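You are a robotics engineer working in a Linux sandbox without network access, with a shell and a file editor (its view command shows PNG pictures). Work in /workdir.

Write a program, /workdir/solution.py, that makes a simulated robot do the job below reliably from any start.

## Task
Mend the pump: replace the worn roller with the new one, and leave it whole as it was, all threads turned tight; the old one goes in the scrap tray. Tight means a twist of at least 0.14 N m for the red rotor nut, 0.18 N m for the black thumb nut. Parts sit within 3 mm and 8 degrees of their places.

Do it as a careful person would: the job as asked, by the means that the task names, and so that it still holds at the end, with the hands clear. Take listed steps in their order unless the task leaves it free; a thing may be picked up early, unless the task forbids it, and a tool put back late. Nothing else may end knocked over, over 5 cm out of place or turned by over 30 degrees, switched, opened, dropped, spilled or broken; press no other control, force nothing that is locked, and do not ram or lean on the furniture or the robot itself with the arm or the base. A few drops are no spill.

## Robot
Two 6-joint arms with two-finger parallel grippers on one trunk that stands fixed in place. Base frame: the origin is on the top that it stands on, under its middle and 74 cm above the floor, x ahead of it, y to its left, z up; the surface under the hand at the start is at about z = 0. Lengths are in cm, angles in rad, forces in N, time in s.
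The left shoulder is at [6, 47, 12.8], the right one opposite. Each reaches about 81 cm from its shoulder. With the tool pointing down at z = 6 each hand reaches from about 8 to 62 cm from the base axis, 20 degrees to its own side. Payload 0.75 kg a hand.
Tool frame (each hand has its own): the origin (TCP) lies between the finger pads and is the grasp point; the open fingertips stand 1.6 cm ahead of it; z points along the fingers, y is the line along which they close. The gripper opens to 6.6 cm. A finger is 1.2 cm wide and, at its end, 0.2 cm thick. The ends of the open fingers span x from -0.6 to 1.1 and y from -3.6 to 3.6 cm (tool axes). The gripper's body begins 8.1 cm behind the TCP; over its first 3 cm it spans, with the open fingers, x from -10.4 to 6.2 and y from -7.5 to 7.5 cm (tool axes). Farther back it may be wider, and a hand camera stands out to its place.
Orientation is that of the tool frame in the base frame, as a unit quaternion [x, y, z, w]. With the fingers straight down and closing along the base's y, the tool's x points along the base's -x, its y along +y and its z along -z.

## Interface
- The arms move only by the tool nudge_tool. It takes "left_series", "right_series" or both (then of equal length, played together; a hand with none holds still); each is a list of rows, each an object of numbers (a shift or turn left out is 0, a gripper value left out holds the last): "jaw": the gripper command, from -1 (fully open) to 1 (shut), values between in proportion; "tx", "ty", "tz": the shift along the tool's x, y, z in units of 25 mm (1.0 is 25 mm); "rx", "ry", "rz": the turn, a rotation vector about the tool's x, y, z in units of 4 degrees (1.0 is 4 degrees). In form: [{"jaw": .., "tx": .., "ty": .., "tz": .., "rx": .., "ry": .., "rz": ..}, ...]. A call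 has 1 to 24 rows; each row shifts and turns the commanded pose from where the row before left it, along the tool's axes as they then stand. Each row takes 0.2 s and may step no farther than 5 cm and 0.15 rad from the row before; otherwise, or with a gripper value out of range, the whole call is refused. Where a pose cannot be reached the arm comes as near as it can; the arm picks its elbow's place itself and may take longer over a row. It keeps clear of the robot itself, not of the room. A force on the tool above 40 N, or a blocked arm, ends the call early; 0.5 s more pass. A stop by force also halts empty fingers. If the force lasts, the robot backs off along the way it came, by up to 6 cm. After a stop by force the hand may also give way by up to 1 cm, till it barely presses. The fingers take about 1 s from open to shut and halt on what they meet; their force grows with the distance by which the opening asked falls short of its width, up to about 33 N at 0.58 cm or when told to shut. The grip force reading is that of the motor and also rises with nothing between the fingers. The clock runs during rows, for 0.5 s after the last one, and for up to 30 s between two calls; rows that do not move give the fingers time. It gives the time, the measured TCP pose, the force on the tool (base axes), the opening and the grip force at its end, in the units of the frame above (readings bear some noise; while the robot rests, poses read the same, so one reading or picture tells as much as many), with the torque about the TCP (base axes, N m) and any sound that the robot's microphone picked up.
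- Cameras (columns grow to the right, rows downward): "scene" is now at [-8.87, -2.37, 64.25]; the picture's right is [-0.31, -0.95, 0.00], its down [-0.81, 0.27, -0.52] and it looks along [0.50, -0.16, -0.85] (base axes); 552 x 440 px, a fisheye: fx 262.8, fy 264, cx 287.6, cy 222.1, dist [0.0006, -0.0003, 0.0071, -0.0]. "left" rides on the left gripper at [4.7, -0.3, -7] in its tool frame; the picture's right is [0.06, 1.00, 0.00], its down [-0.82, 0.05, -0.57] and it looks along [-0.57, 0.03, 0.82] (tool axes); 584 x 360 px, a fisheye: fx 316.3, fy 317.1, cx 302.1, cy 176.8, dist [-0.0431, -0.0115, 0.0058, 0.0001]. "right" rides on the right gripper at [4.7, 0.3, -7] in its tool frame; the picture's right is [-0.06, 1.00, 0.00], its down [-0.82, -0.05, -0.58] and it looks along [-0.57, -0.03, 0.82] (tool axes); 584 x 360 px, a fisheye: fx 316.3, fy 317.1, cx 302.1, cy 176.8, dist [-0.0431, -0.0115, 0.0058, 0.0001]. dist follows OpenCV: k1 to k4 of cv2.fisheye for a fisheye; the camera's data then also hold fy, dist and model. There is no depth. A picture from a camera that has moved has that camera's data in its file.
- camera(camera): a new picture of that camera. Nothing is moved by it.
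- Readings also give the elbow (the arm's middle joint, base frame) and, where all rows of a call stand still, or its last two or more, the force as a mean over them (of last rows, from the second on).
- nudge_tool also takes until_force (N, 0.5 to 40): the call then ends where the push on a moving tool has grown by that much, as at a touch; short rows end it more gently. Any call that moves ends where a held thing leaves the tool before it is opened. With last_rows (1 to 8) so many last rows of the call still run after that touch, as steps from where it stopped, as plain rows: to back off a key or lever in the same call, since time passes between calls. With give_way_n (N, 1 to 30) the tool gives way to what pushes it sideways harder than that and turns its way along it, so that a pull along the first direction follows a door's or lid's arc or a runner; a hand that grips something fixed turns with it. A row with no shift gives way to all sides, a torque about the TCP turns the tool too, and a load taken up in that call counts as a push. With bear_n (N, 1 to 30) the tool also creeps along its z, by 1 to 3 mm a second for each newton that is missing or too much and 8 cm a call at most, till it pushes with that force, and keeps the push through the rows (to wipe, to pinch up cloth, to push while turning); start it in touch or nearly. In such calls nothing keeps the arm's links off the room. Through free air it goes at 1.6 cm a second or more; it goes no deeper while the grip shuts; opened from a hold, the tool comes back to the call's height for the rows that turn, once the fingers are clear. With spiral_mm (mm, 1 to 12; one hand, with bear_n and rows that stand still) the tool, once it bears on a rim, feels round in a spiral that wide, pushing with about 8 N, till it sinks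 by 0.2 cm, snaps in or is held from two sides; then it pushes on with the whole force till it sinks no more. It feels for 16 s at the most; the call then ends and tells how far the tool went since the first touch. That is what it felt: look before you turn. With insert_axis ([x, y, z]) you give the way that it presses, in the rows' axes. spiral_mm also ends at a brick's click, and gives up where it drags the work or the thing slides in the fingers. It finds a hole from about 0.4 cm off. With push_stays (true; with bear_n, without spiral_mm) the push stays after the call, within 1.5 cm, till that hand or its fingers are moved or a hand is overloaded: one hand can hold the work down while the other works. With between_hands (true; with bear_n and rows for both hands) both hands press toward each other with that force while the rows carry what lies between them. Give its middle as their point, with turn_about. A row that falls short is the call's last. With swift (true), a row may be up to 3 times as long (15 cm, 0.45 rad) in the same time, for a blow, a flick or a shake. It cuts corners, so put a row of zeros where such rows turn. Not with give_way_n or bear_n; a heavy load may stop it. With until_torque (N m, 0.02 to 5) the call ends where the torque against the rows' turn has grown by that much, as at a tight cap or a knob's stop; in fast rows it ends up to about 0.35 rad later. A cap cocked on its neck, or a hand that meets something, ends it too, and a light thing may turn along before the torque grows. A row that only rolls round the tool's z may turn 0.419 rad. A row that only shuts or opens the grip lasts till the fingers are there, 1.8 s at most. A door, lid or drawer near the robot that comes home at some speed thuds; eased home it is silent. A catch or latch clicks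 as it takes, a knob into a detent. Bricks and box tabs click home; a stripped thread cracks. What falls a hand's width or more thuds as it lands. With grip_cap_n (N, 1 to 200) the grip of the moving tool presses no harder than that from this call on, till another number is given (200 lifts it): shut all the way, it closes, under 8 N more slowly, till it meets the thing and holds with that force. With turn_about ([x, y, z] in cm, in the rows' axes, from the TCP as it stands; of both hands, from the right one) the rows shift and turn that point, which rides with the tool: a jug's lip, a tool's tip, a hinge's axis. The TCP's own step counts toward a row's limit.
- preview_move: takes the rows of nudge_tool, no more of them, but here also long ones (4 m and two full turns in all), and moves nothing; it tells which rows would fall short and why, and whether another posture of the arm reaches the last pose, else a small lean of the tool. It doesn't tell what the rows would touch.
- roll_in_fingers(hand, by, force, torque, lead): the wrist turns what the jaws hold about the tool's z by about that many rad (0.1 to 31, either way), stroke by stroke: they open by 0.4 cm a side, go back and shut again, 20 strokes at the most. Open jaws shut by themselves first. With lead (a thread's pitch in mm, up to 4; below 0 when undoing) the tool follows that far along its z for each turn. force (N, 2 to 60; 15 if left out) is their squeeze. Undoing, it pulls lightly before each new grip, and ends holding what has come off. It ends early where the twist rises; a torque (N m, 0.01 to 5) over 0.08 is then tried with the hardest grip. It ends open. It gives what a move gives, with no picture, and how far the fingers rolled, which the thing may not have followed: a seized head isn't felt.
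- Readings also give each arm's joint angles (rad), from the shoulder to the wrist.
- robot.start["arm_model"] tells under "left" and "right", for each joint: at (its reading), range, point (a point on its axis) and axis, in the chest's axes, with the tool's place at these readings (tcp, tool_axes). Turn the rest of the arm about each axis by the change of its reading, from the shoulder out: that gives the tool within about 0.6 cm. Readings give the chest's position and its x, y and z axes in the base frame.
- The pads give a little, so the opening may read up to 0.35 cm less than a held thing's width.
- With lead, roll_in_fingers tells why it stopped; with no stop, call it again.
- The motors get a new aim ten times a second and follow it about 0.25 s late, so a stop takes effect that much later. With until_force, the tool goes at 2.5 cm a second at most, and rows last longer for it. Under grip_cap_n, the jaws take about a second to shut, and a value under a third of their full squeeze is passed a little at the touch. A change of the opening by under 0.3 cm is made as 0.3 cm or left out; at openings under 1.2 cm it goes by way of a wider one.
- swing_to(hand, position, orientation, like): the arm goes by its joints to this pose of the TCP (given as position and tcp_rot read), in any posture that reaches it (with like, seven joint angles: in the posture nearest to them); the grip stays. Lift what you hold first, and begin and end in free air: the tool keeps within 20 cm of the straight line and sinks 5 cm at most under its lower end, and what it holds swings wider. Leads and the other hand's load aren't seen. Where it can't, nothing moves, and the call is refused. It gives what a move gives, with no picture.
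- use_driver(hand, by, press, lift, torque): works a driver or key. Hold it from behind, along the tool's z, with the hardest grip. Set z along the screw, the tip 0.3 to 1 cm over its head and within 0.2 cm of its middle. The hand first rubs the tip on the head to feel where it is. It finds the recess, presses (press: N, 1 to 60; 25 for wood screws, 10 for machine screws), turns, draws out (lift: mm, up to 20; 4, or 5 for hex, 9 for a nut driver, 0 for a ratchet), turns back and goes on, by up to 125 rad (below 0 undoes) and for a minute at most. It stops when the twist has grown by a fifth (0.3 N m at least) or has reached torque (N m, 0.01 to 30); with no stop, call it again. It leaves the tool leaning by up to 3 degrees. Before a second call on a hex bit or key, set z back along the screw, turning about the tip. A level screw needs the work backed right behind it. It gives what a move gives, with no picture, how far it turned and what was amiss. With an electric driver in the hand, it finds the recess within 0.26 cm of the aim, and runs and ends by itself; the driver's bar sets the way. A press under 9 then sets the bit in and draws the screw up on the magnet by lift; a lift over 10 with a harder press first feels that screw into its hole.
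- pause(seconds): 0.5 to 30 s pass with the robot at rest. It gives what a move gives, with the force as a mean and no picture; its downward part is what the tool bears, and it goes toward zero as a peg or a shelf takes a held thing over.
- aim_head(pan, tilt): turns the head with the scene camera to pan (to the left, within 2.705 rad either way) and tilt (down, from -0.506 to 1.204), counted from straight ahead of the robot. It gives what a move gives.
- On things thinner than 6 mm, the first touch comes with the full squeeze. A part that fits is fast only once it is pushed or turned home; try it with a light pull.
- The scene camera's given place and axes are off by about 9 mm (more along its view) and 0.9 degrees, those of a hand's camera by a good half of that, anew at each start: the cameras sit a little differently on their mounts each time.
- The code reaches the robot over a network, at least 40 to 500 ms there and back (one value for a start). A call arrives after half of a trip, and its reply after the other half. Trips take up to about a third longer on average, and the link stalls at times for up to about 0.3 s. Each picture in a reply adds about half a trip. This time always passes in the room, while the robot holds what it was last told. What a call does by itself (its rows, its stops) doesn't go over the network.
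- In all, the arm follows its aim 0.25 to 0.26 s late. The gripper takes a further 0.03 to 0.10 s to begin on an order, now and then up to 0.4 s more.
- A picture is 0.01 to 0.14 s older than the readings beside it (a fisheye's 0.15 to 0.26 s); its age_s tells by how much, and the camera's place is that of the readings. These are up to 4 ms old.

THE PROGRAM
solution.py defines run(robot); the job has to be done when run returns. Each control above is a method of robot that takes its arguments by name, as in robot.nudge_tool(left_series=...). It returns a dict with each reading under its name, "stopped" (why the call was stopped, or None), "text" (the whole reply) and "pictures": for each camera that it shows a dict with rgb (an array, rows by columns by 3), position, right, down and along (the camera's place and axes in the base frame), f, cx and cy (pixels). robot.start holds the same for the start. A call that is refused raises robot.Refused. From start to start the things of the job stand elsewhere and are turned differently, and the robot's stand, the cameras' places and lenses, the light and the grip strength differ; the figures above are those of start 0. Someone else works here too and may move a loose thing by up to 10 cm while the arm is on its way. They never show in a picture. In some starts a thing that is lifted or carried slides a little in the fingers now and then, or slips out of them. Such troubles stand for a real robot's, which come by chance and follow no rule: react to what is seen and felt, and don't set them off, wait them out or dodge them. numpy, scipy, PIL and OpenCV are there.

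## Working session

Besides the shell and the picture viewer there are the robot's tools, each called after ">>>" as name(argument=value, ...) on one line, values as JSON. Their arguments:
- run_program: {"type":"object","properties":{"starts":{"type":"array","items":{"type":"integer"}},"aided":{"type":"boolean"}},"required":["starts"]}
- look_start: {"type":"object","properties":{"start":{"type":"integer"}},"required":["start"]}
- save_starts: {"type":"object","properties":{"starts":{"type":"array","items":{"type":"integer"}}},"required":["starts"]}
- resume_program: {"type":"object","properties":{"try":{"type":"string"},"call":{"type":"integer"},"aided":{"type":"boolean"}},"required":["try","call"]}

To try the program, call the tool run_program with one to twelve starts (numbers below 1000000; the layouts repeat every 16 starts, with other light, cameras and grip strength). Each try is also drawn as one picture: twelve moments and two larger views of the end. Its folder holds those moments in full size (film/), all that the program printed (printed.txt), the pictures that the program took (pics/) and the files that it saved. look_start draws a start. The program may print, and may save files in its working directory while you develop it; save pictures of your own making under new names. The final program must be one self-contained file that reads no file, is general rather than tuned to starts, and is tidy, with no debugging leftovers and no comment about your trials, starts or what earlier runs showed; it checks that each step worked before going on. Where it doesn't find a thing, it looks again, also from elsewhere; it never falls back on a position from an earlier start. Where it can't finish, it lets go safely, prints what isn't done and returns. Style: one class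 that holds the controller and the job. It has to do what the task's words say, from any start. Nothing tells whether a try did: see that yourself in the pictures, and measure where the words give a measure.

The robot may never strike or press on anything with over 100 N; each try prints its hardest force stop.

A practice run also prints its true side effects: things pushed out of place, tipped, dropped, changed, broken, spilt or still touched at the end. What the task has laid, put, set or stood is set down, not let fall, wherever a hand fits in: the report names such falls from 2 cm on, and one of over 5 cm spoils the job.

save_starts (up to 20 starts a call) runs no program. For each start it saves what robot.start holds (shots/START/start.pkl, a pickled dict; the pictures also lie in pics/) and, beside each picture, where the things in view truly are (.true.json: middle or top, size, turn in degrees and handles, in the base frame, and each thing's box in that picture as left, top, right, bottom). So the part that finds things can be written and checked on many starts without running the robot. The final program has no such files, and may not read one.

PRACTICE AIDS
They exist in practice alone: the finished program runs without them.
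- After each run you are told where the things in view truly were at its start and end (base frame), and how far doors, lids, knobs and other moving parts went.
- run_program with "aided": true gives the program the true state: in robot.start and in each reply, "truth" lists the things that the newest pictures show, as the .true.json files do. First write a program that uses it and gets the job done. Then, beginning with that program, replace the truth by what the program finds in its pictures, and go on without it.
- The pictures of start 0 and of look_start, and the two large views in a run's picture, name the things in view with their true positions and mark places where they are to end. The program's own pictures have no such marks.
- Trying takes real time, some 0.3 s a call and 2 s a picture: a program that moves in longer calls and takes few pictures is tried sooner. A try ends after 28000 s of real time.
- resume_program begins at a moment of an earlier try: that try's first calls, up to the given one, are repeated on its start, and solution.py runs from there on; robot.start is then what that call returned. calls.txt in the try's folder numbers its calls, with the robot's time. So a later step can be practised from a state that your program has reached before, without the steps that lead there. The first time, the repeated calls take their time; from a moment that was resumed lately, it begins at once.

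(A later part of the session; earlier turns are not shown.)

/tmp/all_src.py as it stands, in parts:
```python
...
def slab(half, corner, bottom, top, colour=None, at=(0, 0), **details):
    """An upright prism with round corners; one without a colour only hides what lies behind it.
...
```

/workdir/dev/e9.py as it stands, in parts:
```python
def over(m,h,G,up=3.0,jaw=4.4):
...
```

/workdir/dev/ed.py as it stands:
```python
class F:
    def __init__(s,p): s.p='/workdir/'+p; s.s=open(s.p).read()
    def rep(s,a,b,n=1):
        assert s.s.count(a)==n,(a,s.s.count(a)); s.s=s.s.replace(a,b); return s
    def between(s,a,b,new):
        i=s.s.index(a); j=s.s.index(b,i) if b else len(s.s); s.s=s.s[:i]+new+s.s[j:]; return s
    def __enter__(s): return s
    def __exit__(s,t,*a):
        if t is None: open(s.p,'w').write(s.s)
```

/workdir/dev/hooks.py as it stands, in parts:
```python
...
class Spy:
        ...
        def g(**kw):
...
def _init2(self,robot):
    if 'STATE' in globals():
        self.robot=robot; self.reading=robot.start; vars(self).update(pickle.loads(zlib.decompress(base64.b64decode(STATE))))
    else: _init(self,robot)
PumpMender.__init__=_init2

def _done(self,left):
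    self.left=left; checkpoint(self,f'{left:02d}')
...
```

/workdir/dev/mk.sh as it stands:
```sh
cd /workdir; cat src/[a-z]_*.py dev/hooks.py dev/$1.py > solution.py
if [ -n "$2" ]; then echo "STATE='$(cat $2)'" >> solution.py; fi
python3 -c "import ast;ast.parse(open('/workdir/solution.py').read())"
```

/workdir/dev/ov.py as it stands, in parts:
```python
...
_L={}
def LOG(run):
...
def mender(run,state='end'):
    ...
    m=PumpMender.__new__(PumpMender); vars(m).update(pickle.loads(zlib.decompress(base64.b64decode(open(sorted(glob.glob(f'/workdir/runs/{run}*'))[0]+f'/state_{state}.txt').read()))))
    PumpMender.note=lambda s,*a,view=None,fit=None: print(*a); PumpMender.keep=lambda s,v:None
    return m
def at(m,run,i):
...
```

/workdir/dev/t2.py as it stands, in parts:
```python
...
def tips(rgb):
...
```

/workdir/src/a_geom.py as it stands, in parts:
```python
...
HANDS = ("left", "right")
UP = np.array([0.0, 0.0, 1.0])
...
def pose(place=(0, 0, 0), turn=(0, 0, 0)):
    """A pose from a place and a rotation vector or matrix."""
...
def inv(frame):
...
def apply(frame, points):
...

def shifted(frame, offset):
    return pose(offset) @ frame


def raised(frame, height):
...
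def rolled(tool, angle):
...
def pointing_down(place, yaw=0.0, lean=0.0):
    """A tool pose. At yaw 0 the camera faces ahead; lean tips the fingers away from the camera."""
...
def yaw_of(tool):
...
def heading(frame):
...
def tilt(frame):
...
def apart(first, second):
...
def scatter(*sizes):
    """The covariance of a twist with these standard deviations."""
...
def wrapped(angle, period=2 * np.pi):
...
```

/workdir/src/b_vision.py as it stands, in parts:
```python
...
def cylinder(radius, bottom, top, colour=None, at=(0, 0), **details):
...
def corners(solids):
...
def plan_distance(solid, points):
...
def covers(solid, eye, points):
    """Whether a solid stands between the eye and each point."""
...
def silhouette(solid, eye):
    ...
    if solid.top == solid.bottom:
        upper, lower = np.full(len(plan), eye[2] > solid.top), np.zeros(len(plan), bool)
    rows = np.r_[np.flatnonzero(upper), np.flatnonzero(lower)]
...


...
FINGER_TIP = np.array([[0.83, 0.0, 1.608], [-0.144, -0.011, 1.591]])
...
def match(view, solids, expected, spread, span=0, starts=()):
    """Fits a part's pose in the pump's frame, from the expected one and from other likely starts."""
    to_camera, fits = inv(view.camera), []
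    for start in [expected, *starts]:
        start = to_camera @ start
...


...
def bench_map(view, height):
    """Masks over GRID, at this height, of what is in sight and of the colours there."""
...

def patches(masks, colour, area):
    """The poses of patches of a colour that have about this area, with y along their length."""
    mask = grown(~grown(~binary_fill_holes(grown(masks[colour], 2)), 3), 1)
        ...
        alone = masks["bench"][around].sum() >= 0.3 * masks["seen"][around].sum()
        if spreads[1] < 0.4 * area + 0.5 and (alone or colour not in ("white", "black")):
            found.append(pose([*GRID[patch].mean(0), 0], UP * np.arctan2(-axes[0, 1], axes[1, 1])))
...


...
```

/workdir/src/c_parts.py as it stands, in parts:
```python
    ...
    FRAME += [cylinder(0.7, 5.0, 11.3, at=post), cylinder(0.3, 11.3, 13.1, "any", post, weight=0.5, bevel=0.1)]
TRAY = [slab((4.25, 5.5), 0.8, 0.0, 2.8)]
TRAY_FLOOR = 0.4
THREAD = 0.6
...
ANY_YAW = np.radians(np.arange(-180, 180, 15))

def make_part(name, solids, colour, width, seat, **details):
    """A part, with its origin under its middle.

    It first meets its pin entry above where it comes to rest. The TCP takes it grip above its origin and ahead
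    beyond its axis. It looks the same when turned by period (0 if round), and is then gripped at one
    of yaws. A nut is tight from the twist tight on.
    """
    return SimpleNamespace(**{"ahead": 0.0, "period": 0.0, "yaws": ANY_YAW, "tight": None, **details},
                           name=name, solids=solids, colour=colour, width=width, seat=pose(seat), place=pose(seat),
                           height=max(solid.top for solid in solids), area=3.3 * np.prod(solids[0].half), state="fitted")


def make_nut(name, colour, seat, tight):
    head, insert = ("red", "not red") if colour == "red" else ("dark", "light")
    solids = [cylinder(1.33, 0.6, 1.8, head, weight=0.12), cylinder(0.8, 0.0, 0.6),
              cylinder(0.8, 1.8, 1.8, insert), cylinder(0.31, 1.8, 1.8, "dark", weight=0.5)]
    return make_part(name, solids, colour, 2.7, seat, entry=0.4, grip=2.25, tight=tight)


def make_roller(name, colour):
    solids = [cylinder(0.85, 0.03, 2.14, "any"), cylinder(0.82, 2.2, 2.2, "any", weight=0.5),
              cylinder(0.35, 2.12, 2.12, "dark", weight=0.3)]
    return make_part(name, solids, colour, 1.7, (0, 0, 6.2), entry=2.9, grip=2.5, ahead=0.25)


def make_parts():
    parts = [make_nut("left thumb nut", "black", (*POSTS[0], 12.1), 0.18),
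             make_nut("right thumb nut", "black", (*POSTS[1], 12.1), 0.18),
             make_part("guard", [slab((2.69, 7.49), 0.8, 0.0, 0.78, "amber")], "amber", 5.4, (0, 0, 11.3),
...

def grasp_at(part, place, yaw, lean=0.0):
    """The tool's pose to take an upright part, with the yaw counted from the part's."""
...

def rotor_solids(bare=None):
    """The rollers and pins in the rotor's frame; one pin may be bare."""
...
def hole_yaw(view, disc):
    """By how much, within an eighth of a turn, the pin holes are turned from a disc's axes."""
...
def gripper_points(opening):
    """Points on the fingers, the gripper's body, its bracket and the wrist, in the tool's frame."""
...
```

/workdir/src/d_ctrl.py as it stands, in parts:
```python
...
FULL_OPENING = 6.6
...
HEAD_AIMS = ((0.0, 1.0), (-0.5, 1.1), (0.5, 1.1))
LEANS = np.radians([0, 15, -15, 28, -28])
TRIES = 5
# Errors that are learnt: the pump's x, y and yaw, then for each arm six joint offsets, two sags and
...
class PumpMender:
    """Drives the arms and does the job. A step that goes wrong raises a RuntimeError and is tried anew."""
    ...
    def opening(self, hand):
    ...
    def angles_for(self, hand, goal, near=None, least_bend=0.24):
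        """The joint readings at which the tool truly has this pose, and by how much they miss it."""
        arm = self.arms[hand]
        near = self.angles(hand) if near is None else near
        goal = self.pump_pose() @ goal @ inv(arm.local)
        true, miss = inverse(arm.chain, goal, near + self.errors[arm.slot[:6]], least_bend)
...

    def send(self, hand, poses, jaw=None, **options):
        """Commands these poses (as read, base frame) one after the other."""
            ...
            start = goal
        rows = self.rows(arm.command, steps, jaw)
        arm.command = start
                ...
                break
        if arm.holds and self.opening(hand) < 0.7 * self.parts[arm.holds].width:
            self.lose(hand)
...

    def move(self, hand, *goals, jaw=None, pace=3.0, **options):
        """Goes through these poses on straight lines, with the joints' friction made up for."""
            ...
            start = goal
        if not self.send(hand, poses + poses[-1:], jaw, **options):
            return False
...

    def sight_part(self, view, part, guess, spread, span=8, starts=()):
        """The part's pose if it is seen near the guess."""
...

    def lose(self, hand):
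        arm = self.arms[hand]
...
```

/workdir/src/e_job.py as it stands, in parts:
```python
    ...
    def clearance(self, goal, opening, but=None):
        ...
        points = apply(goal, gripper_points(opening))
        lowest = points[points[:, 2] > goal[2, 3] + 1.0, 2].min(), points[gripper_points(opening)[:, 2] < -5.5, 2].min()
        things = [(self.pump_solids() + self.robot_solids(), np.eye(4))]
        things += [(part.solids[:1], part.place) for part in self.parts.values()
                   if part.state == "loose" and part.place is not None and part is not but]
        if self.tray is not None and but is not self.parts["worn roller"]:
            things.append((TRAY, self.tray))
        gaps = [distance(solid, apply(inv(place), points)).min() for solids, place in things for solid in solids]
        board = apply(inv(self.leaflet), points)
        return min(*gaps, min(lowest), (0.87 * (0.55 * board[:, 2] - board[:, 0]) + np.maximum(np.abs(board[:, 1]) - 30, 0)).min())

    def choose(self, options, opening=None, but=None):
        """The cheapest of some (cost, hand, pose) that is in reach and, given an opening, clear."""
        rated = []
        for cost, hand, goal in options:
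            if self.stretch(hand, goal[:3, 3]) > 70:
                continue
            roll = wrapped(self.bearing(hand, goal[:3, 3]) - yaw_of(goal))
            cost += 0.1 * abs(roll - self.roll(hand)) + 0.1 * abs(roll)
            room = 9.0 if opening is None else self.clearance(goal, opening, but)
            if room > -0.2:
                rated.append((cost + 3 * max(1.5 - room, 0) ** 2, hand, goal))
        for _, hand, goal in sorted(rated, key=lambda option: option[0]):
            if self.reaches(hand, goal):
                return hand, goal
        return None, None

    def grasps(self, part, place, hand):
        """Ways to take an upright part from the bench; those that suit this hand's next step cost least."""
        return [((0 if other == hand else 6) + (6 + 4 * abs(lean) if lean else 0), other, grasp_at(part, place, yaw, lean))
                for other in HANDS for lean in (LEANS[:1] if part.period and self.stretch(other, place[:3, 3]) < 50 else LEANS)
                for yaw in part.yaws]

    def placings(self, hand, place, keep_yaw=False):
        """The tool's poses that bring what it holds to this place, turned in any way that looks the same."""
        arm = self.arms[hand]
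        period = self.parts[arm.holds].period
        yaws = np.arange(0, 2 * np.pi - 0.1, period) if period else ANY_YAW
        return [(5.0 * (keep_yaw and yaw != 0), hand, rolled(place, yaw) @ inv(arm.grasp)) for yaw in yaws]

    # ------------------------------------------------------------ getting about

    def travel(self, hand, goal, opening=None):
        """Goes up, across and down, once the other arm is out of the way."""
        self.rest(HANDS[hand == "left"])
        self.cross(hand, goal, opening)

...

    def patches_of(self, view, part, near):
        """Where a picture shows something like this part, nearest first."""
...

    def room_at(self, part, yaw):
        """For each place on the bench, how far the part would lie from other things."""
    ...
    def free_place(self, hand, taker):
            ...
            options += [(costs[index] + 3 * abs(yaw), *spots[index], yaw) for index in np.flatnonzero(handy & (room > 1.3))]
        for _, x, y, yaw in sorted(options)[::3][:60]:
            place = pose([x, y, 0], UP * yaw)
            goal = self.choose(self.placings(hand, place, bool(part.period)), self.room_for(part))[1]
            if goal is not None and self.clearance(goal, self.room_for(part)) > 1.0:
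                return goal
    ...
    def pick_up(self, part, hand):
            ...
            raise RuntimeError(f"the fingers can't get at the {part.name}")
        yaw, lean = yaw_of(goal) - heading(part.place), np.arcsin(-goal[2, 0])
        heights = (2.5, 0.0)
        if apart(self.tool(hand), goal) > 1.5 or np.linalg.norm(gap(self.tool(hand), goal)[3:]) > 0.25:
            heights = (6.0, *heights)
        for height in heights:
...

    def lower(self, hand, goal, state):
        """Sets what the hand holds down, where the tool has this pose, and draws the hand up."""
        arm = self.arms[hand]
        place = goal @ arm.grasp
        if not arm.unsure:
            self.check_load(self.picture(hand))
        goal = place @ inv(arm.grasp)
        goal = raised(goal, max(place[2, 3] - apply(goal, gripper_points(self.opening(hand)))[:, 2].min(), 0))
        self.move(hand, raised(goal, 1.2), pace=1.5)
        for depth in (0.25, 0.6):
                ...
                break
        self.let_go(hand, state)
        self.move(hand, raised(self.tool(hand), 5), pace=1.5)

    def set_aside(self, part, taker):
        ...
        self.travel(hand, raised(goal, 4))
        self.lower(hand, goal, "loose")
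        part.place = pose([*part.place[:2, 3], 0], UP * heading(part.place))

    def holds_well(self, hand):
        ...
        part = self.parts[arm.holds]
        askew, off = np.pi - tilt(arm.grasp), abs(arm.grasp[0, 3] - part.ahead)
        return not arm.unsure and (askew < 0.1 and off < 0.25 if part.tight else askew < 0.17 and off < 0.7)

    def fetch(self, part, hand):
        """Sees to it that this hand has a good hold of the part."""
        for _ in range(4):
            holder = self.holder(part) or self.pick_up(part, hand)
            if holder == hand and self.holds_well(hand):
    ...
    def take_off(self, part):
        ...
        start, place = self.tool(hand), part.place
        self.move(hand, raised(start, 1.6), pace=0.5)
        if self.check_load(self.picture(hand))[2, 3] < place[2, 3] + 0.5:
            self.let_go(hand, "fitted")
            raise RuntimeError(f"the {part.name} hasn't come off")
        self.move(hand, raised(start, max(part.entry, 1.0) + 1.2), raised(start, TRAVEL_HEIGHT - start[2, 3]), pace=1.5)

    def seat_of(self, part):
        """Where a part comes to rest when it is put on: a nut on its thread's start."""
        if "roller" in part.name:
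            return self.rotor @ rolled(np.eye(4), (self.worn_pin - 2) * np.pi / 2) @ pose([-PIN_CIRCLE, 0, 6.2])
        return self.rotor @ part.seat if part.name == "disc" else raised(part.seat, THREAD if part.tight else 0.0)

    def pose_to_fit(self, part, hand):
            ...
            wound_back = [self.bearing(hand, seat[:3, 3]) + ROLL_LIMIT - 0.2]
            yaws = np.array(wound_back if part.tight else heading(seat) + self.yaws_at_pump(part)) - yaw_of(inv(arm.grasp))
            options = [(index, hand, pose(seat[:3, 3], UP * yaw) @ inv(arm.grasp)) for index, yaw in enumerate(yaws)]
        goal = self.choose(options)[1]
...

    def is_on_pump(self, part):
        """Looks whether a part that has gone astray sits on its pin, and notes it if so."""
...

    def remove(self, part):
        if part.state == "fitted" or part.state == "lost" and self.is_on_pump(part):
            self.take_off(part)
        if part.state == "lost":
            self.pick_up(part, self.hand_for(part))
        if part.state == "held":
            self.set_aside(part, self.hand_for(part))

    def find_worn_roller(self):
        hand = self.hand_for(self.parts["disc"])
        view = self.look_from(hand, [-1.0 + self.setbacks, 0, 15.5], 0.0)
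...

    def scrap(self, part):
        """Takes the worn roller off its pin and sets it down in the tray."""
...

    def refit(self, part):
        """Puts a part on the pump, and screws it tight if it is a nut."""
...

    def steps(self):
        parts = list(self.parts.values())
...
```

View /workdir/view/a.png

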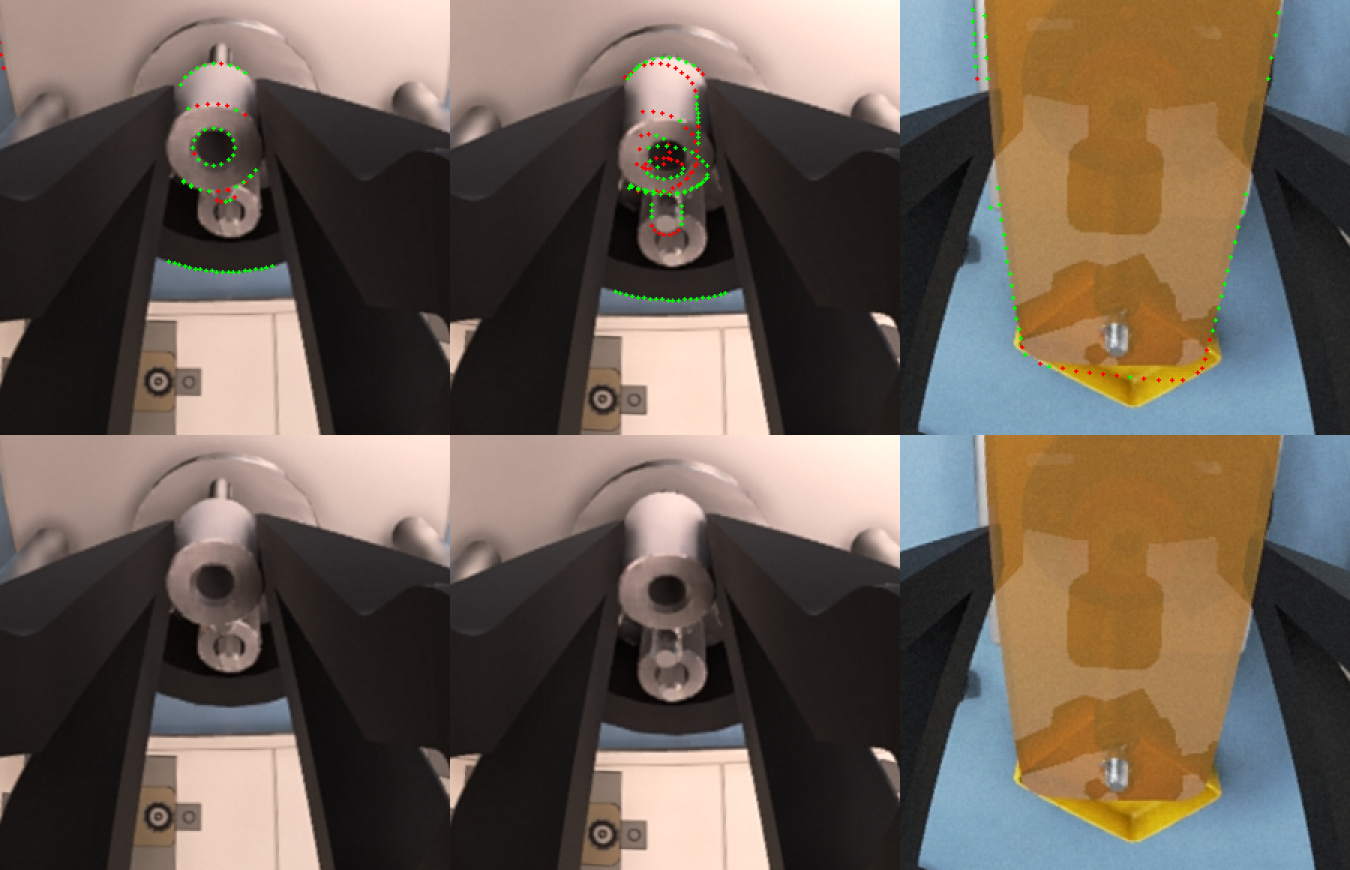

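```bash
cd /workdir/dev && cp -r ../src ../src_021 && cat > /tmp/p2.py <<'E'
from ed import F
with F('src/a_geom.py') as f:
    f.rep('''def shifted(''','''def lowest(frame, points):
    return apply(frame, points)[:, 2].min()


def shifted(''')
with F('src/b_vision.py') as f:
    f.rep('np.full(len(plan), eye[2] > solid.top), np.zeros(len(plan), bool)','np.ones(len(plan), bool), np.zeros(len(plan), bool)')
    f.rep('''    to_camera, fits = inv(view.camera), []
''','''    to_camera, fits, axes = inv(view.camera), [], np.kron(np.eye(2), expected[:3, :3])
    spread = axes.T @ spread @ axes
''')
with F('src/c_parts.py') as f:
    f.between('def make_part(','def make_parts(','''def make_part(name, solids, colour, width, seat, **details):
    """A part, with its origin under its middle.

    It first meets its pin entry above where it comes to rest. The TCP takes it grip above its origin and ahead
    beyond its axis. It looks the same when turned by period (0 if round), and is then gripped at one
    of yaws. After a fall it may lie tipped by any of tips. A nut is tight from the twist tight on.
    """
    return SimpleNamespace(**{"ahead": 0.0, "period": 0.0, "yaws": ANY_YAW, "tips": (), "tight": None, **details},
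                           name=name, solids=solids, colour=colour, width=width, seat=pose(seat), place=pose(seat),
                           height=max(solid.top for solid in solids), middle=(solids[0].bottom + solids[0].top) / 2,
                           area=3.3 * np.prod(solids[0].half), state="fitted")


def make_nut(name, colour, seat, tight):
    head, insert = ("red", "not red") if colour == "red" else ("dark", "light")
    solids = [cylinder(1.33, 0.6, 1.8, head, weight=0.12), cylinder(0.8, 0.0, 0.6, "any", weight=0.5),
              cylinder(0.8, 1.8, 1.8, insert), cylinder(0.31, 1.8, 1.8, "dark", weight=0.5),
              cylinder(0.31, 0.0, 0.0, "dark", weight=0.5)]
    return make_part(name, solids, colour, 2.7, seat, entry=0.4, grip=2.25, tips=np.radians([45, 90, 180]), tight=tight)


def make_roller(name, colour):
    solids = [cylinder(0.85, 0.03, 2.14, "any"), cylinder(0.82, 2.2, 2.2, "any", weight=0.5),
              cylinder(0.35, 2.12, 2.12, "dark", weight=0.3)]
    return make_part(name, solids, colour, 1.7, (0, 0, 6.2), entry=2.9, grip=2.5, ahead=0.25, tips=np.radians([90]))


''')
    f.between('def grasp_at(','def rotor_solids(','''def tipped(part, spot, tip):
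    """The pose of a part that rests on a spot, tipped by this angle about the spot's y axis."""
    turned = pose(turn=[0, tip, 0]) @ pose(-UP * part.middle)
    return spot @ raised(turned, -lowest(turned, corners(part.solids)))


def grasp_at(part, place, yaw, lean=0.0):
    """The tool's pose to take a part, with the yaw counted from the part's."""
    behind = part.grip - part.middle if tilt(place) < 0.3 else 1.0
    tool = pointing_down(apply(place, UP * part.middle), yaw_of(place) + yaw, lean) @ pose([-part.ahead, 0, -behind])
    return raised(tool, max(lowest(place, corners(part.solids)) - lowest(tool, FINGER_TIP), 0))


def askew(grasp):
    """The angle between a held part's axis and the fingers."""
    return np.pi - tilt(grasp)


''')
with F('src/d_ctrl.py') as f:
    f.rep('LEANS = np.radians([0, 15, -15, 28, -28])\n','''LEANS = np.radians([0, 15, -15, 28, -28, -36, 45])
# A part that is held far askew is put down nearly upright or, failing that, on its side.
TIPS = np.radians([0, 12, -12, 24, -24, 90, -90, 100, -100, 110, -110])
''')
    f.between('        rows = self.rows(arm.command, steps, jaw)','        if arm.holds and self.opening','''        rows, arm.command = self.rows(arm.command, steps, jaw), None
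        for first in range(0, len(rows), 24):
            reply = self.call("nudge_tool", **{hand + "_series": rows[first:first + 24]})
            if reply["stopped"] or "out of reach" in reply["text"]:
                break
        else:
            arm.command = start
''')
    f.rep('def send(self, hand, poses, jaw=None, **options):','def send(self, hand, poses, jaw=None):')
    f.rep('jaw=None, pace=3.0, **options):','jaw=None, pace=3.0):')
    f.rep('poses + poses[-1:], jaw, **options):','poses + poses[-1:], jaw):')
    f.between('    def sight_part(','    def lose(','''    def best_fit(self, view, part, fits):
        """The part's pose by the best of some fits, if that is a good one. The first is the likeliest."""
        found = max(fits, key=lambda found: (found.count >= 20) * (found.share + 0.08 * (found is fits[0])))
        self.note("   part", part.name, np.round(found.place[:3, 3], 2), "tilt", round(np.degrees(tilt(found.place)), 1), found.count, round(found.share, 2), *([np.round([f.share for f in fits[:1] + sorted(fits[1:], key=lambda f: -f.share)[:2]], 2)] if len(fits) > 1 else []), view=view, fit=found)  # DEV
        if found.count < 20 or found.share < 0.66:
            return None
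        return rolled(found.place, hole_yaw(view, found.place)) if part.name == "disc" else found.place

    def sight_part(self, view, part, guess, spread, span=8, starts=()):
        """The part's pose if it is seen near the guess."""
        return self.best_fit(view, part, [match(view, part.solids, guess, spread, span, starts)])

    def sight_loose(self, view, part, spot):
        """The pose of a loose part if it is seen near this spot, upright or fallen over."""
        uneven = 0.008 if spot[2, 3] < 1 else 0.1
        starts = [spot @ pose([0, step, 0]) for step in (-3, -1.5, 1.5, 3)] * (part.name == "guard")
        fallen = [tipped(part, rolled(spot, yaw), tip) for tip in part.tips for yaw in (ANY_YAW[::2] if tip < 3 else [0])]
        return self.best_fit(view, part, [match(view, part.solids, guess, scatter(1.5, 1.5, 0.3, uneven, uneven, 0.1), 14, starts)
                                          for guess in [spot] + fallen])

    def check_load(self, view):
        """Measures how the held part sits in the fingers, and gives its pose."""
        arm = self.arms[view.hand]
        part, guess, spread = self.parts[arm.holds], view.tool @ arm.grasp, scatter(0.3, 0.3, 0.3, 0.1, 0.1, 0.03)
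        place = self.best_fit(view, part, [match(view, part.solids, guess, spread / 25),
                                           match(view, part.solids, guess, spread, 8)])
        if place is None:
            slid = [view.tool @ pose([x, 0, 1.3 + z], [0, pivot, 0]) @ pose([0, 0, -1.3]) @ arm.grasp
                    for x in (-0.5, 0, 0.5) for z in (-0.5, 0, 0.5) for pivot in (-0.5, -0.2, 0, 0.2, 0.5)]
            place = self.sight_part(view, part, guess, 9 * spread, 12, slid)
        if place is None:
            arm.unsure = True
            raise RuntimeError(f"the {part.name} doesn't sit in the fingers as it should")
        arm.grasp, arm.unsure = inv(view.tool) @ place, False
        self.note("   grasp", np.round(10 * arm.grasp[:3, 3], 1), np.round(np.degrees(arm.grasp[:2, 2]), 1))  # DEV
        return place

''')
with F('src/e_job.py') as f:
    f.rep('''        lowest = points[points[:, 2] > goal[2, 3] + 1.0, 2].min(), points[gripper_points(opening)[:, 2] < -5.5, 2].min()
''','''        headroom = points[gripper_points(opening)[:, 2] < -5.5, 2].min()
''')
    f.rep('min(*gaps, min(lowest), ','min(*gaps, headroom, ')
    f.between('    def choose(','    # ------------------------------------------------------------ getting about','''    def choose(self, options, opening=None, but=None):
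        """The hand and pose of the cheapest (cost, hand, pose) that is in reach and, given an opening, clear."""
        rated, best = [], (np.inf, None, None)
        for cost, hand, goal in options:
            if self.stretch(hand, goal[:3, 3]) < 70 and goal[2, 2] < -0.66:
                roll = wrapped(self.bearing(hand, goal[:3, 3]) - yaw_of(goal))
                rated.append((cost + 0.1 * abs(roll - self.roll(hand)) + 0.1 * abs(roll), hand, goal))
        for cost, hand, goal in sorted(rated, key=lambda option: option[0]):
            if cost < best[0]:
                room = np.inf if opening is None else self.clearance(goal, opening, but)
                cost += 3 * max(1.5 - room, 0) ** 2
                if room > -0.2 and cost < best[0] and self.reaches(hand, goal):
                    best = cost, hand, goal
        return best[1:]

    def grasps(self, part, place, hand):
        """Ways to take a loose part; those along its axis and with this hand cost least."""
        options = []
        for other in HANDS:
            for lean in LEANS[:1] if part.period and self.stretch(other, place[:3, 3]) < 50 else LEANS:
                for yaw in part.yaws if part.period or abs(place[2, 2]) > 0.95 else (0, np.pi):
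                    goal = grasp_at(part, place, yaw, lean)
                    angle = askew(inv(goal) @ place)
                    options.append((6 * (other != hand) + 6 * (angle > 0.2) + 10 * angle, other, goal))
        return options

    def placings(self, hand, spot, keep_yaw=False, tips=(0,)):
        """The tool's poses that bring what it holds onto this spot, turned in any way that looks the same."""
        arm = self.arms[hand]
        part = self.parts[arm.holds]
        yaws = np.arange(0, 2 * np.pi - 0.1, part.period) if part.period else ANY_YAW
        return [(5 * (keep_yaw and yaw != 0) + 20 * abs(tip), hand, tipped(part, rolled(spot, yaw), tip) @ inv(arm.grasp))
                for yaw in yaws for tip in tips]

''')
    f.between('    def patches_of(','    def room_at(','''    def spots_of(self, view, part, near):
        """Where a picture shows something like this part, nearest first; a lost part may lie on the pump."""
        found, solids = patches(self.bench_masks(view, 0.7 * part.height), part.colour, part.area), self.pump_solids()
        for top in {solid.top for solid in solids if solid.half.min() > 2 and part.state == "lost"}:
            for patch in patches(bench_map(view, top + 0.7 * part.height), part.colour, part.area, anywhere=True):
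                if top == max([0] + [solid.top for solid in solids if plan_distance(solid, patch[:3, 3]) < 0]):
                    found.append(raised(patch, top))
        others = [other.place for other in self.parts.values() if other is not part and other.place is not None
                  and (other.state == "loose" or other.state == "fitted" and other.colour == part.colour)]
        found = [patch for patch in found if all(apart(patch, other) > 1.5 for other in others)]
        turns = [wrapped(heading(patch) - yaw_of(near), np.pi) * (part.name == "guard") for patch in found]
        found = [pose(patch[:3, 3], UP * (yaw_of(near) + turn)) for patch, turn in zip(found, turns)]
        return sorted(found, key=lambda patch: apart(patch, near))

    def likely_spots(self, part):
        near, tried = np.eye(4) if part.place is None else part.place, []
        if part.state == "loose" and part.place is not None:
            yield part.place
        for view in self.survey():
            for spot in self.spots_of(view, part, near)[:3]:
                if sum(apart(spot, other) < 2 for other in tried) < 2:
                    tried.append(spot)
                    yield spot

    def find(self, part, hand):
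        """Brings a hand over a loose part, and measures how the part lies."""
        for guess in self.likely_spots(part):
            guess = guess if tilt(guess) < 0.5 else pose(guess[:3, 3] - UP * part.width / 2)
            taker, goal = self.choose(self.grasps(part, guess, hand), self.room_for(part), part)
            self.note(" guess", part.name, guess[:3, 3], taker)  # DEV
            if taker is None:
                continue
            self.travel(taker, raised(goal, 7), FULL_OPENING)
            view = self.picture(taker)
            for spot in self.spots_of(view, part, guess)[:2] + [guess]:
                place = self.sight_loose(view, part, spot)
                if place is not None:
                    part.state, part.place = "loose", place
                    return
        part.state, part.place = "lost", None
        raise RuntimeError(f"the {part.name} isn't to be found")

''')
    f.rep('''            place = pose([x, y, 0], UP * yaw)
            goal = self.choose(self.placings(hand, place, bool(part.period)), self.room_for(part))[1]
''','''            goal = self.choose(self.placings(hand, pose([x, y, 0], UP * yaw), bool(part.period), tips), self.room_for(part))[1]
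''')
    f.rep('''        for _, x, y, yaw in sorted(options)''','''        tips = TIPS if len(part.tips) and askew(self.arms[hand].grasp) > 0.55 else TIPS[:1]
        for _, x, y, yaw in sorted(options)''')
    f.rep('''        arm = self.arms[hand]
        arm.holds, arm.grasp, arm.unsure, part.state = part.name, inv(self.tool(hand)) @ part.place, False, "held"
''','''        """Notes that the hand holds the part; a round part's y axis is taken along the tool's."""
        arm, grasp = self.arms[hand], inv(self.tool(hand)) @ part.place
        arm.grasp = grasp if part.period else rolled(grasp, yaw_of(inv(grasp)))
        arm.holds, arm.unsure, part.state = part.name, False, "held"
''')
    f.rep('yaw_of(goal) - heading(part.place), np.arcsin','yaw_of(goal) - yaw_of(part.place), np.arcsin')
    f.rep('heights = (6.0, *heights)','heights = (4.5, *heights)')
    f.rep('''    def lower(self, hand, goal, state):''','''    def lower(self, hand, goal):''')
    f.rep('''        place = goal @ arm.grasp
        if not arm.unsure:
            self.check_load(self.picture(hand))
        goal = place @ inv(arm.grasp)
        goal = raised(goal, max(place[2, 3] - apply(goal, gripper_points(self.opening(hand)))[:, 2].min(), 0))
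''','''        place = goal @ arm.grasp
        if not arm.unsure:
            self.check_load(self.picture(hand))
        goal, ground = place @ inv(arm.grasp), lowest(place, corners(self.parts[arm.holds].solids))
        goal = raised(goal, max(ground - lowest(goal, gripper_points(self.opening(hand))), 0))
''')
    f.rep('''        self.let_go(hand, state)
        self.move(hand, raised(self.tool(hand), 5), pace=1.5)''','''        self.let_go(hand, "loose")
        self.move(hand, raised(self.tool(hand), 5), pace=1.5)''')
    f.rep('''        self.lower(hand, goal, "loose")
        part.place = pose([*part.place[:2, 3], 0], UP * heading(part.place))
''','''        self.lower(hand, goal)
        part.place = pose([*apply(part.place, UP * part.middle)[:2], 0], UP * yaw_of(part.place))
''')
    f.rep('''        askew, off = np.pi - tilt(arm.grasp), abs(arm.grasp[0, 3] - part.ahead)
        return not arm.unsure and (askew < 0.1 and off < 0.25 if part.tight else askew < 0.17 and off < 0.7)''','''        angle, off = askew(arm.grasp), abs(arm.grasp[0, 3] - part.ahead)
        return not arm.unsure and (angle < 0.1 and off < 0.25 if part.tight else angle < 0.17 and off < 0.7)''')
    f.rep('''        for _ in range(4):
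            holder =''','''        for _ in range(5):
            holder =''')
    f.rep('''        self.move(hand, raised(start, 1.6), pace=0.5)
        if self.check_load(self.picture(hand))[2, 3] < place[2, 3] + 0.5:
            self.let_go(hand, "fitted")
            raise RuntimeError(f"the {part.name} hasn't come off")
''','''        try:
            self.move(hand, raised(start, 1.6), pace=0.5)
            stuck = self.check_load(self.picture(hand))[2, 3] < place[2, 3] + 0.5
        except RuntimeError:
            if part.state == "lost" or self.arms[hand].unsure:
                raise
            stuck = True
        if stuck:
            self.let_go(hand, "fitted")
            raise RuntimeError(f"the {part.name} hasn't come off")
''')
    f.rep('''            yaws = np.array(wound_back if part.tight else heading(seat) + self.yaws_at_pump(part)) - yaw_of(inv(arm.grasp))
''','''            yaws = wound_back if part.tight else heading(seat) + self.yaws_at_pump(part)
''')
    f.between('    def is_on_pump(','    def remove(','''    def look_on_pump(self, part):
        """Looks whether a part that has gone astray sits on its pin or lies over it, and notes it if so."""
        hand, seat = self.hand_for(part), self.seat_of(part)
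        if part.state != "lost" or part.place is not None and apart(part.place, seat) > 4:
            return
        view = self.look_from(hand, seat[:3, 3] + UP * (part.grip + 5), self.yaws_at_pump(part)[0] if part.period else 0.0)
        self.sight_pump(view)
        starts = [raised(seat, height) @ pose(turn=turn) for height in np.linspace(0.3, 1, 3) * part.entry
                  for turn in 0.15 * np.vstack([0 * UP, np.eye(3)[:2], -np.eye(3)[:2]])]
        place = self.best_fit(view, part, [match(view, part.solids, seat, scatter(0.15, 0.15, 0.4, 0.03, 0.03, 0.03), 8),
                                           match(view, part.solids, seat, scatter(1, 1, 1, 0.2, 0.2, 0.1), 14, starts)])
        if place is not None:
            home = apart(place, seat) < 0.4 and -0.9 < place[2, 3] - seat[2, 3] < 0.4 and tilt(place) < 0.14
            part.state, part.place = "fitted" if home else "loose", place

''')
    f.between('    def remove(','    def find_worn_roller(','''    def remove(self, part):
        """Takes a part off the pump and puts it on the bench."""
        self.look_on_pump(part)
        if part.state == "fitted":
            self.take_off(part)
        if part.state != "held":
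            self.pick_up(part, self.hand_for(part))
        self.set_aside(part, self.hand_for(part))

''')
    f.between('    def scrap(','    def refit(','''    def is_in_tray(self, part, hand):
        self.find(part, hand)
        return plan_distance(TRAY[0], apply(inv(self.tray) @ part.place, UP * part.middle)) < -0.3 and part.place[2, 3] < 2

    def scrap(self, part):
        """Sees to it that the worn roller is off its pin and lies in the tray."""
        self.look_on_pump(part)
        if part.state == "fitted":
            self.take_off(part)
        if not any(map(self.sight_tray, self.survey(at_once=not self.setbacks))):
            raise RuntimeError("the scrap tray isn't to be seen")
        hand = self.nearer_hand(self.tray[:3, 3])
        if part.state != "held" and self.is_in_tray(part, hand):
            return
        self.fetch(part, hand)
        goal = self.choose(self.placings(hand, raised(self.tray, TRAY_FLOOR)), part.width + 1.0, part)[1]
        if goal is None:
            raise RuntimeError("the scrap tray is out of reach")
        self.travel(hand, raised(goal, 7))
        if not self.is_over_tray(hand):
            raise RuntimeError("the scrap tray is no longer where it was")
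        self.lower(hand, goal)
        if not self.is_in_tray(part, hand):
            raise RuntimeError(f"the {part.name} isn't in the tray")

''')
    f.rep('''        if part.state == "lost":
            self.is_on_pump(part)
        if part.state != "fitted":''','''        self.look_on_pump(part)
        if part.state != "fitted":''')
    f.between('    def steps(',None,'''    def clear(self, hand):
        """Puts down what a hand still holds, and draws it back."""
        if self.arms[hand].holds:
            self.set_aside(self.parts[self.arms[hand].holds], hand)
        self.rest(hand)

    def steps(self):
        *covers, worn, new = self.parts.values()
        steps = [("find the pump", self.find_pump)]
        steps += [(f"calibrate the {hand} arm", self.calibrate, hand) for hand in HANDS[::-1]]
        steps += [(f"take off the {part.name}", self.remove, part) for part in covers]
        steps += [("find the worn roller", self.find_worn_roller), ("scrap the worn roller", self.scrap, worn)]
        steps += [(f"fit the {part.name}", self.refit, part) for part in [new, *covers[::-1]]]
        return steps + [("check the scrap tray", self.scrap, worn)]

    def attempt(self, title, step, *arguments):
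        """Tries a step until it works, each time with the fingers free of the pump, and tells whether it did."""
        for self.setbacks in range(TRIES):
            try:
                self.tag = title; self.note("==", title, self.setbacks, "t", self.reading["time"])  # DEV
                for hand, arm in self.arms.items():
                    if not arm.holds and self.reading[hand + "_grasp_force"] > 12:
                        self.set_jaw(hand, self.opening(hand) + 1.1)
                step(*arguments)
                return True
            except (RuntimeError, ValueError, self.robot.Refused) as trouble:
                print(f"{title}: {trouble}")
                self.note("!!", trouble, "" if isinstance(trouble, RuntimeError) else traceback.format_exc())  # DEV
        return False

    def mend(self):
        steps = self.steps()
        while steps and self.attempt(*steps[0]):
            steps.pop(0)
            self.step_done(len(steps))  # DEV
        for hand in HANDS:
            self.attempt(f"clear the {hand} hand", self.clear, hand)
        print("Not done: " + "; ".join(step[0] for step in steps) if steps else "The pump is mended.")
''')
with F('src/b_vision.py') as f:
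    f.rep('''def patches(masks, colour, area):
    """The poses of patches of a colour that have about this area, with y along their length."""''','''def patches(masks, colour, area, anywhere=False):
    """The poses of patches of a colour that have about this area, with y along their length.

    Unless they may be anywhere, white and black ones need bare bench around them.
    """''')
    f.rep('(alone or colour not in','(alone or anywhere or colour not in')
with F('dev/hooks.py') as f:
    f.rep('''base64.b64decode(STATE))))
''','''base64.b64decode(STATE))))
        for n,p in make_parts().items():
            o=self.parts[n]; p.state,p.place,p.seat=o.state,o.place,o.seat; self.parts[n]=p
        self.left=globals().get('LEFT',getattr(self,'left',99))
''')
with F('dev/ov.py') as f:
    f.rep('''    PumpMender.note=lambda s,*a,view=None,fit=None: print(*a)''','''    for n,p in make_parts().items():
        o=m.parts[n]; p.state,p.place,p.seat=o.state,o.place,o.seat; m.parts[n]=p
    PumpMender.note=lambda s,*a,view=None,fit=None: print(*a)''')
E
PYTHONPATH=. python3 /tmp/p2.py; cd ..; sh dev/mk.sh e1; python3 -m pyflakes solution.py 2>/dev/null | head; grep -n "is_on_pump\|patches_of\|likely_places" solution.py
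```

```text
(no output)
```

```bash
cd /workdir/dev && cat > /tmp/p3.py <<'E'
from ed import F
with F('src/c_parts.py') as f:
    f.rep('''TRAY = [slab((4.25, 5.5), 0.8, 0.0, 2.8)]
''','''TRAY_HALF = np.array([4.1, 5.3])
TRAY_WALLS = [slab(TRAY_HALF * (1 - axis) + 0.5, 0.5, 0.0, 2.8, at=side * axis * TRAY_HALF)
              for axis in np.eye(2) for side in (-1, 1)]
''')
    f.rep('''def grasp_at(''','''def spot_under(part, place):
    return pose([*apply(place, UP * part.middle)[:2], lowest(place, corners(part.solids))], UP * yaw_of(place))


def grasp_at(''')
with F('src/d_ctrl.py') as f:
    f.between('        return self.best_fit(view, part, [match(view, part.solids, guess, scatter(1.5','    def check_load','''        spread = scatter(1.5, 1.5, 0.3, uneven, uneven, 0.1)
        place = self.best_fit(view, part, [match(view, part.solids, guess, spread, 14, starts) for guess in [spot] + fallen])
        return None if place is None or apply(place, UP * part.middle)[2] < spot[2, 3] - 0.5 else place

''')
with F('src/e_job.py') as f:
    f.rep('''        if self.tray is not None and but is not self.parts["worn roller"]:
            things.append((TRAY, self.tray))''','''        if self.tray is not None:
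            things.append((TRAY_WALLS, self.tray))''')
    f.rep('''            guess = guess if tilt(guess) < 0.5 else pose(guess[:3, 3] - UP * part.width / 2)
            taker, goal = self.choose(self.grasps(part, guess, hand), self.room_for(part), part)
''','''            guess = guess if tilt(guess) < 0.5 else spot_under(part, guess)
            options = self.grasps(part, guess, hand)
            options += [(cost + 30, other, raised(goal, 3)) for cost, other, goal in options]
            taker, goal = self.choose(options, self.room_for(part), part)
''')
    f.rep('''        part.state, part.place = "lost", None
        raise''','''        part.state = "lost"
        raise''')
    f.rep('''        part.place = pose([*apply(part.place, UP * part.middle)[:2], 0], UP * yaw_of(part.place))
''','''        part.place = spot_under(part, part.place)
        part.place[2, 3] = 0.0
''')
    f.between('''        try:
            self.move(hand, raised(start, 1.6)''','''            self.let_go(hand, "fitted")
            raise RuntimeError(f"the {part.name} hasn't''','''        try:
            self.move(hand, raised(start, 1.6), pace=0.5)
        finally:
            if self.reading["stopped"] and part.state == "held":
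                self.let_go(hand, "fitted")
        if self.check_load(self.picture(hand))[2, 3] < place[2, 3] + 0.5:
''')
    f.between('''        if part.state != "lost" or part.place is not None and''','''        if place is not None:
            home =''','''        if part.state != "lost" or part.place is None or apart(part.place, seat) > 4:
            return
        view = self.look_from(hand, seat[:3, 3] + UP * (part.grip + 5), self.yaws_at_pump(part)[0] if part.period else 0.0)
        self.sight_pump(view)
        fits = [match(view, part.solids, seat, scatter(0.15, 0.15, 0.4, 0.03, 0.03, 0.03), 8)]
        if part.period:
            starts = [raised(seat, height) @ pose(turn=turn) for height in (0.6, 1.2, 1.8)
                      for turn in 0.15 * np.vstack([0 * UP, np.eye(3)[:2], -np.eye(3)[:2]])]
            fits.append(match(view, part.solids, seat, scatter(1, 1, 1, 0.2, 0.2, 0.1), 14, starts))
        place = self.best_fit(view, part, fits)
''')
    f.rep('''        return plan_distance(TRAY[0], apply(inv(self.tray) @ part.place, UP * part.middle)) < -0.3 and part.place[2, 3] < 2
''','''        return np.all(np.abs(apply(inv(self.tray) @ part.place, UP * part.middle)) < [*TRAY_HALF, 2.5])
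''')
    f.rep('part.width + 1.0, part)[1]','part.width + 1.0)[1]')
E
PYTHONPATH=. python3 /tmp/p3.py; cd ..; sh dev/mk.sh e1; cd dev; cat > t21.py <<'E'
# replays grasp checks and bench sightings with the new fits
from ov import *
from ov import _L
import re,time,ov
for r in sorted(glob.glob('/workdir/runs/021*/log.pkl'))[int(sys.argv[1])::int(sys.argv[2])]:
    run=r.split('/')[-2]; _L.clear(); L=LOG(run); t=open(f'/workdir/runs/{run}/out.txt').read().split('\n')
    m=mender(run); notes=[]; PumpMender.note=lambda s,*a,view=None,fit=None:notes.append(a)
    out=[]; out2=[]; t0=time.time(); nf=0
    for k,l in enumerate(t):
        mm=re.search(r'part (.*?) \[.*#(\d+)',l)
        if not mm: continue
        i=int(mm[2])
        if ' grasp ' in t[k+1]:
            v=at(m,run,i); arm=m.arms[v.hand]; before=arm.grasp.copy(); v.camera=v.tool@inv(L[i]['tool'])@L[i]['camera']
            old=np.array([float(x) for x in re.findall(r'-?\d+\.\d*',t[k+1])])
            m.check_load(v); new=np.r_[10*arm.grasp[:3,3],np.degrees(arm.grasp[:2,2])]
            if np.abs(new-old)[:2].max()>0.5 or np.abs(new-old)[2]>1.5 or np.abs(new-old)[3:].max()>2: out.append(f'#{i} {mm[1][:9]} {np.round(new-old,1).tolist()}')
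        elif 'guess' in t[k-1] and len(m.parts[mm[1]].tips):
            v=at(m,run,i); p=m.parts[mm[1]]; g=np.array([float(x) for x in re.findall(r'-?\d+\.\d*',t[k-1].split('[')[2])])
            t1=time.time(); pl=m.sight_loose(v,p,m.spots_of(v,p,pose([*g[:2],0]))[0]); out2.append(f'{mm[1][:5]} {notes[-1][7].tolist()} {time.time()-t1:.1f}s')
    print(run,'; '.join(out)); print('   ','; '.join(out2),flush=True)
E
python3 t21.py 0 2 > /tmp/o0 2>&1 & python3 t21.py 1 2 > /tmp/o1 2>&1; wait; cat /tmp/o0 /tmp/o1 | cut -c1-420
```

```text
Traceback (most recent call last):
  File "/workdir/dev/t21.py", line 20, in <module>
    t1=time.time(); pl=m.sight_loose(v,p,m.spots_of(v,p,pose([*g[:2],0]))[0]); out2.append(f'{mm[1][:5]} {notes[-1][7].tolist()} {time.time()-t1:.1f}s')
                                         ~~~~~~~~~~~~~~~~~~~~~~~~~~~~~~~~^^^
IndexError: list index out of range
021_start33 
    new r [0.94, 0.55, 0.52] 0.2s; rotor [0.9, 0.72, 0.62] 0.5s; right [0.86, 0.68, 0.53] 0.5s; left  [0.9, 0.78, 0.57] 0.4s
021_start36 #65 disc [-0.7, -0.3, -0.0, 2.1, 0.2]
    worn  [0.98, 0.59, 0.54] 0.2s; new r [0.95, 0.67, 0.61] 0.2s; rotor [0.99, 0.72, 0.65] 0.5s; right [1.0, 0.75, 0.69] 0.5s; left  [1.0, 0.78, 0.67] 0.4s
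021_start38 
    new r [1.0, 0.66, 0.6] 0.2s; rotor [1.0, 0.75, 0.71] 0.4s; right [0.9, 0.68, 0.64] 0.5s; left  [0.92, 0.79, 0.65] 0.5s
021_start40 #20 guard [-0.6, 0.0, 0.1, -0.2, 0.1]
    new r [0.99, 0.66, 0.61] 0.2s; rotor [0.97, 0.73, 0.72] 0.4s; right [0.92, 0.81, 0.64] 0.4s; left  [0.88, 0.75, 0.59] 0.4s
021_start43 #16 right thu [-0.5, -0.1, 0.4, 0.8, 0.1]; #24 rotor nut [-0.6, 0.0, 0.4, 1.2, -0.2]
    worn  [1.0, 0.69, 0.64] 0.2s; new r [0.97, 0.84, 0.81] 0.2s; new r [0.99, 0.55, 0.54] 0.2s; rotor [1.0, 0.73, 0.68] 0.4s; right [1.0, 0.75, 0.64] 0.4s; left  [1.0, 0.75, 0.62] 0.4s
Traceback (most recent call last):
  File "/workdir/dev/t21.py", line 20, in <module>
    t1=time.time(); pl=m.sight_loose(v,p,m.spots_of(v,p,pose([*g[:2],0]))[0]); out2.append(f'{mm[1][:5]} {notes[-1][7].tolist()} {time.time()-t1:.1f}s')
                                         ~~~~~~~~~~~~~~~~~~~~~~~~~~~~~~~~^^^
IndexError: list index out of range
```

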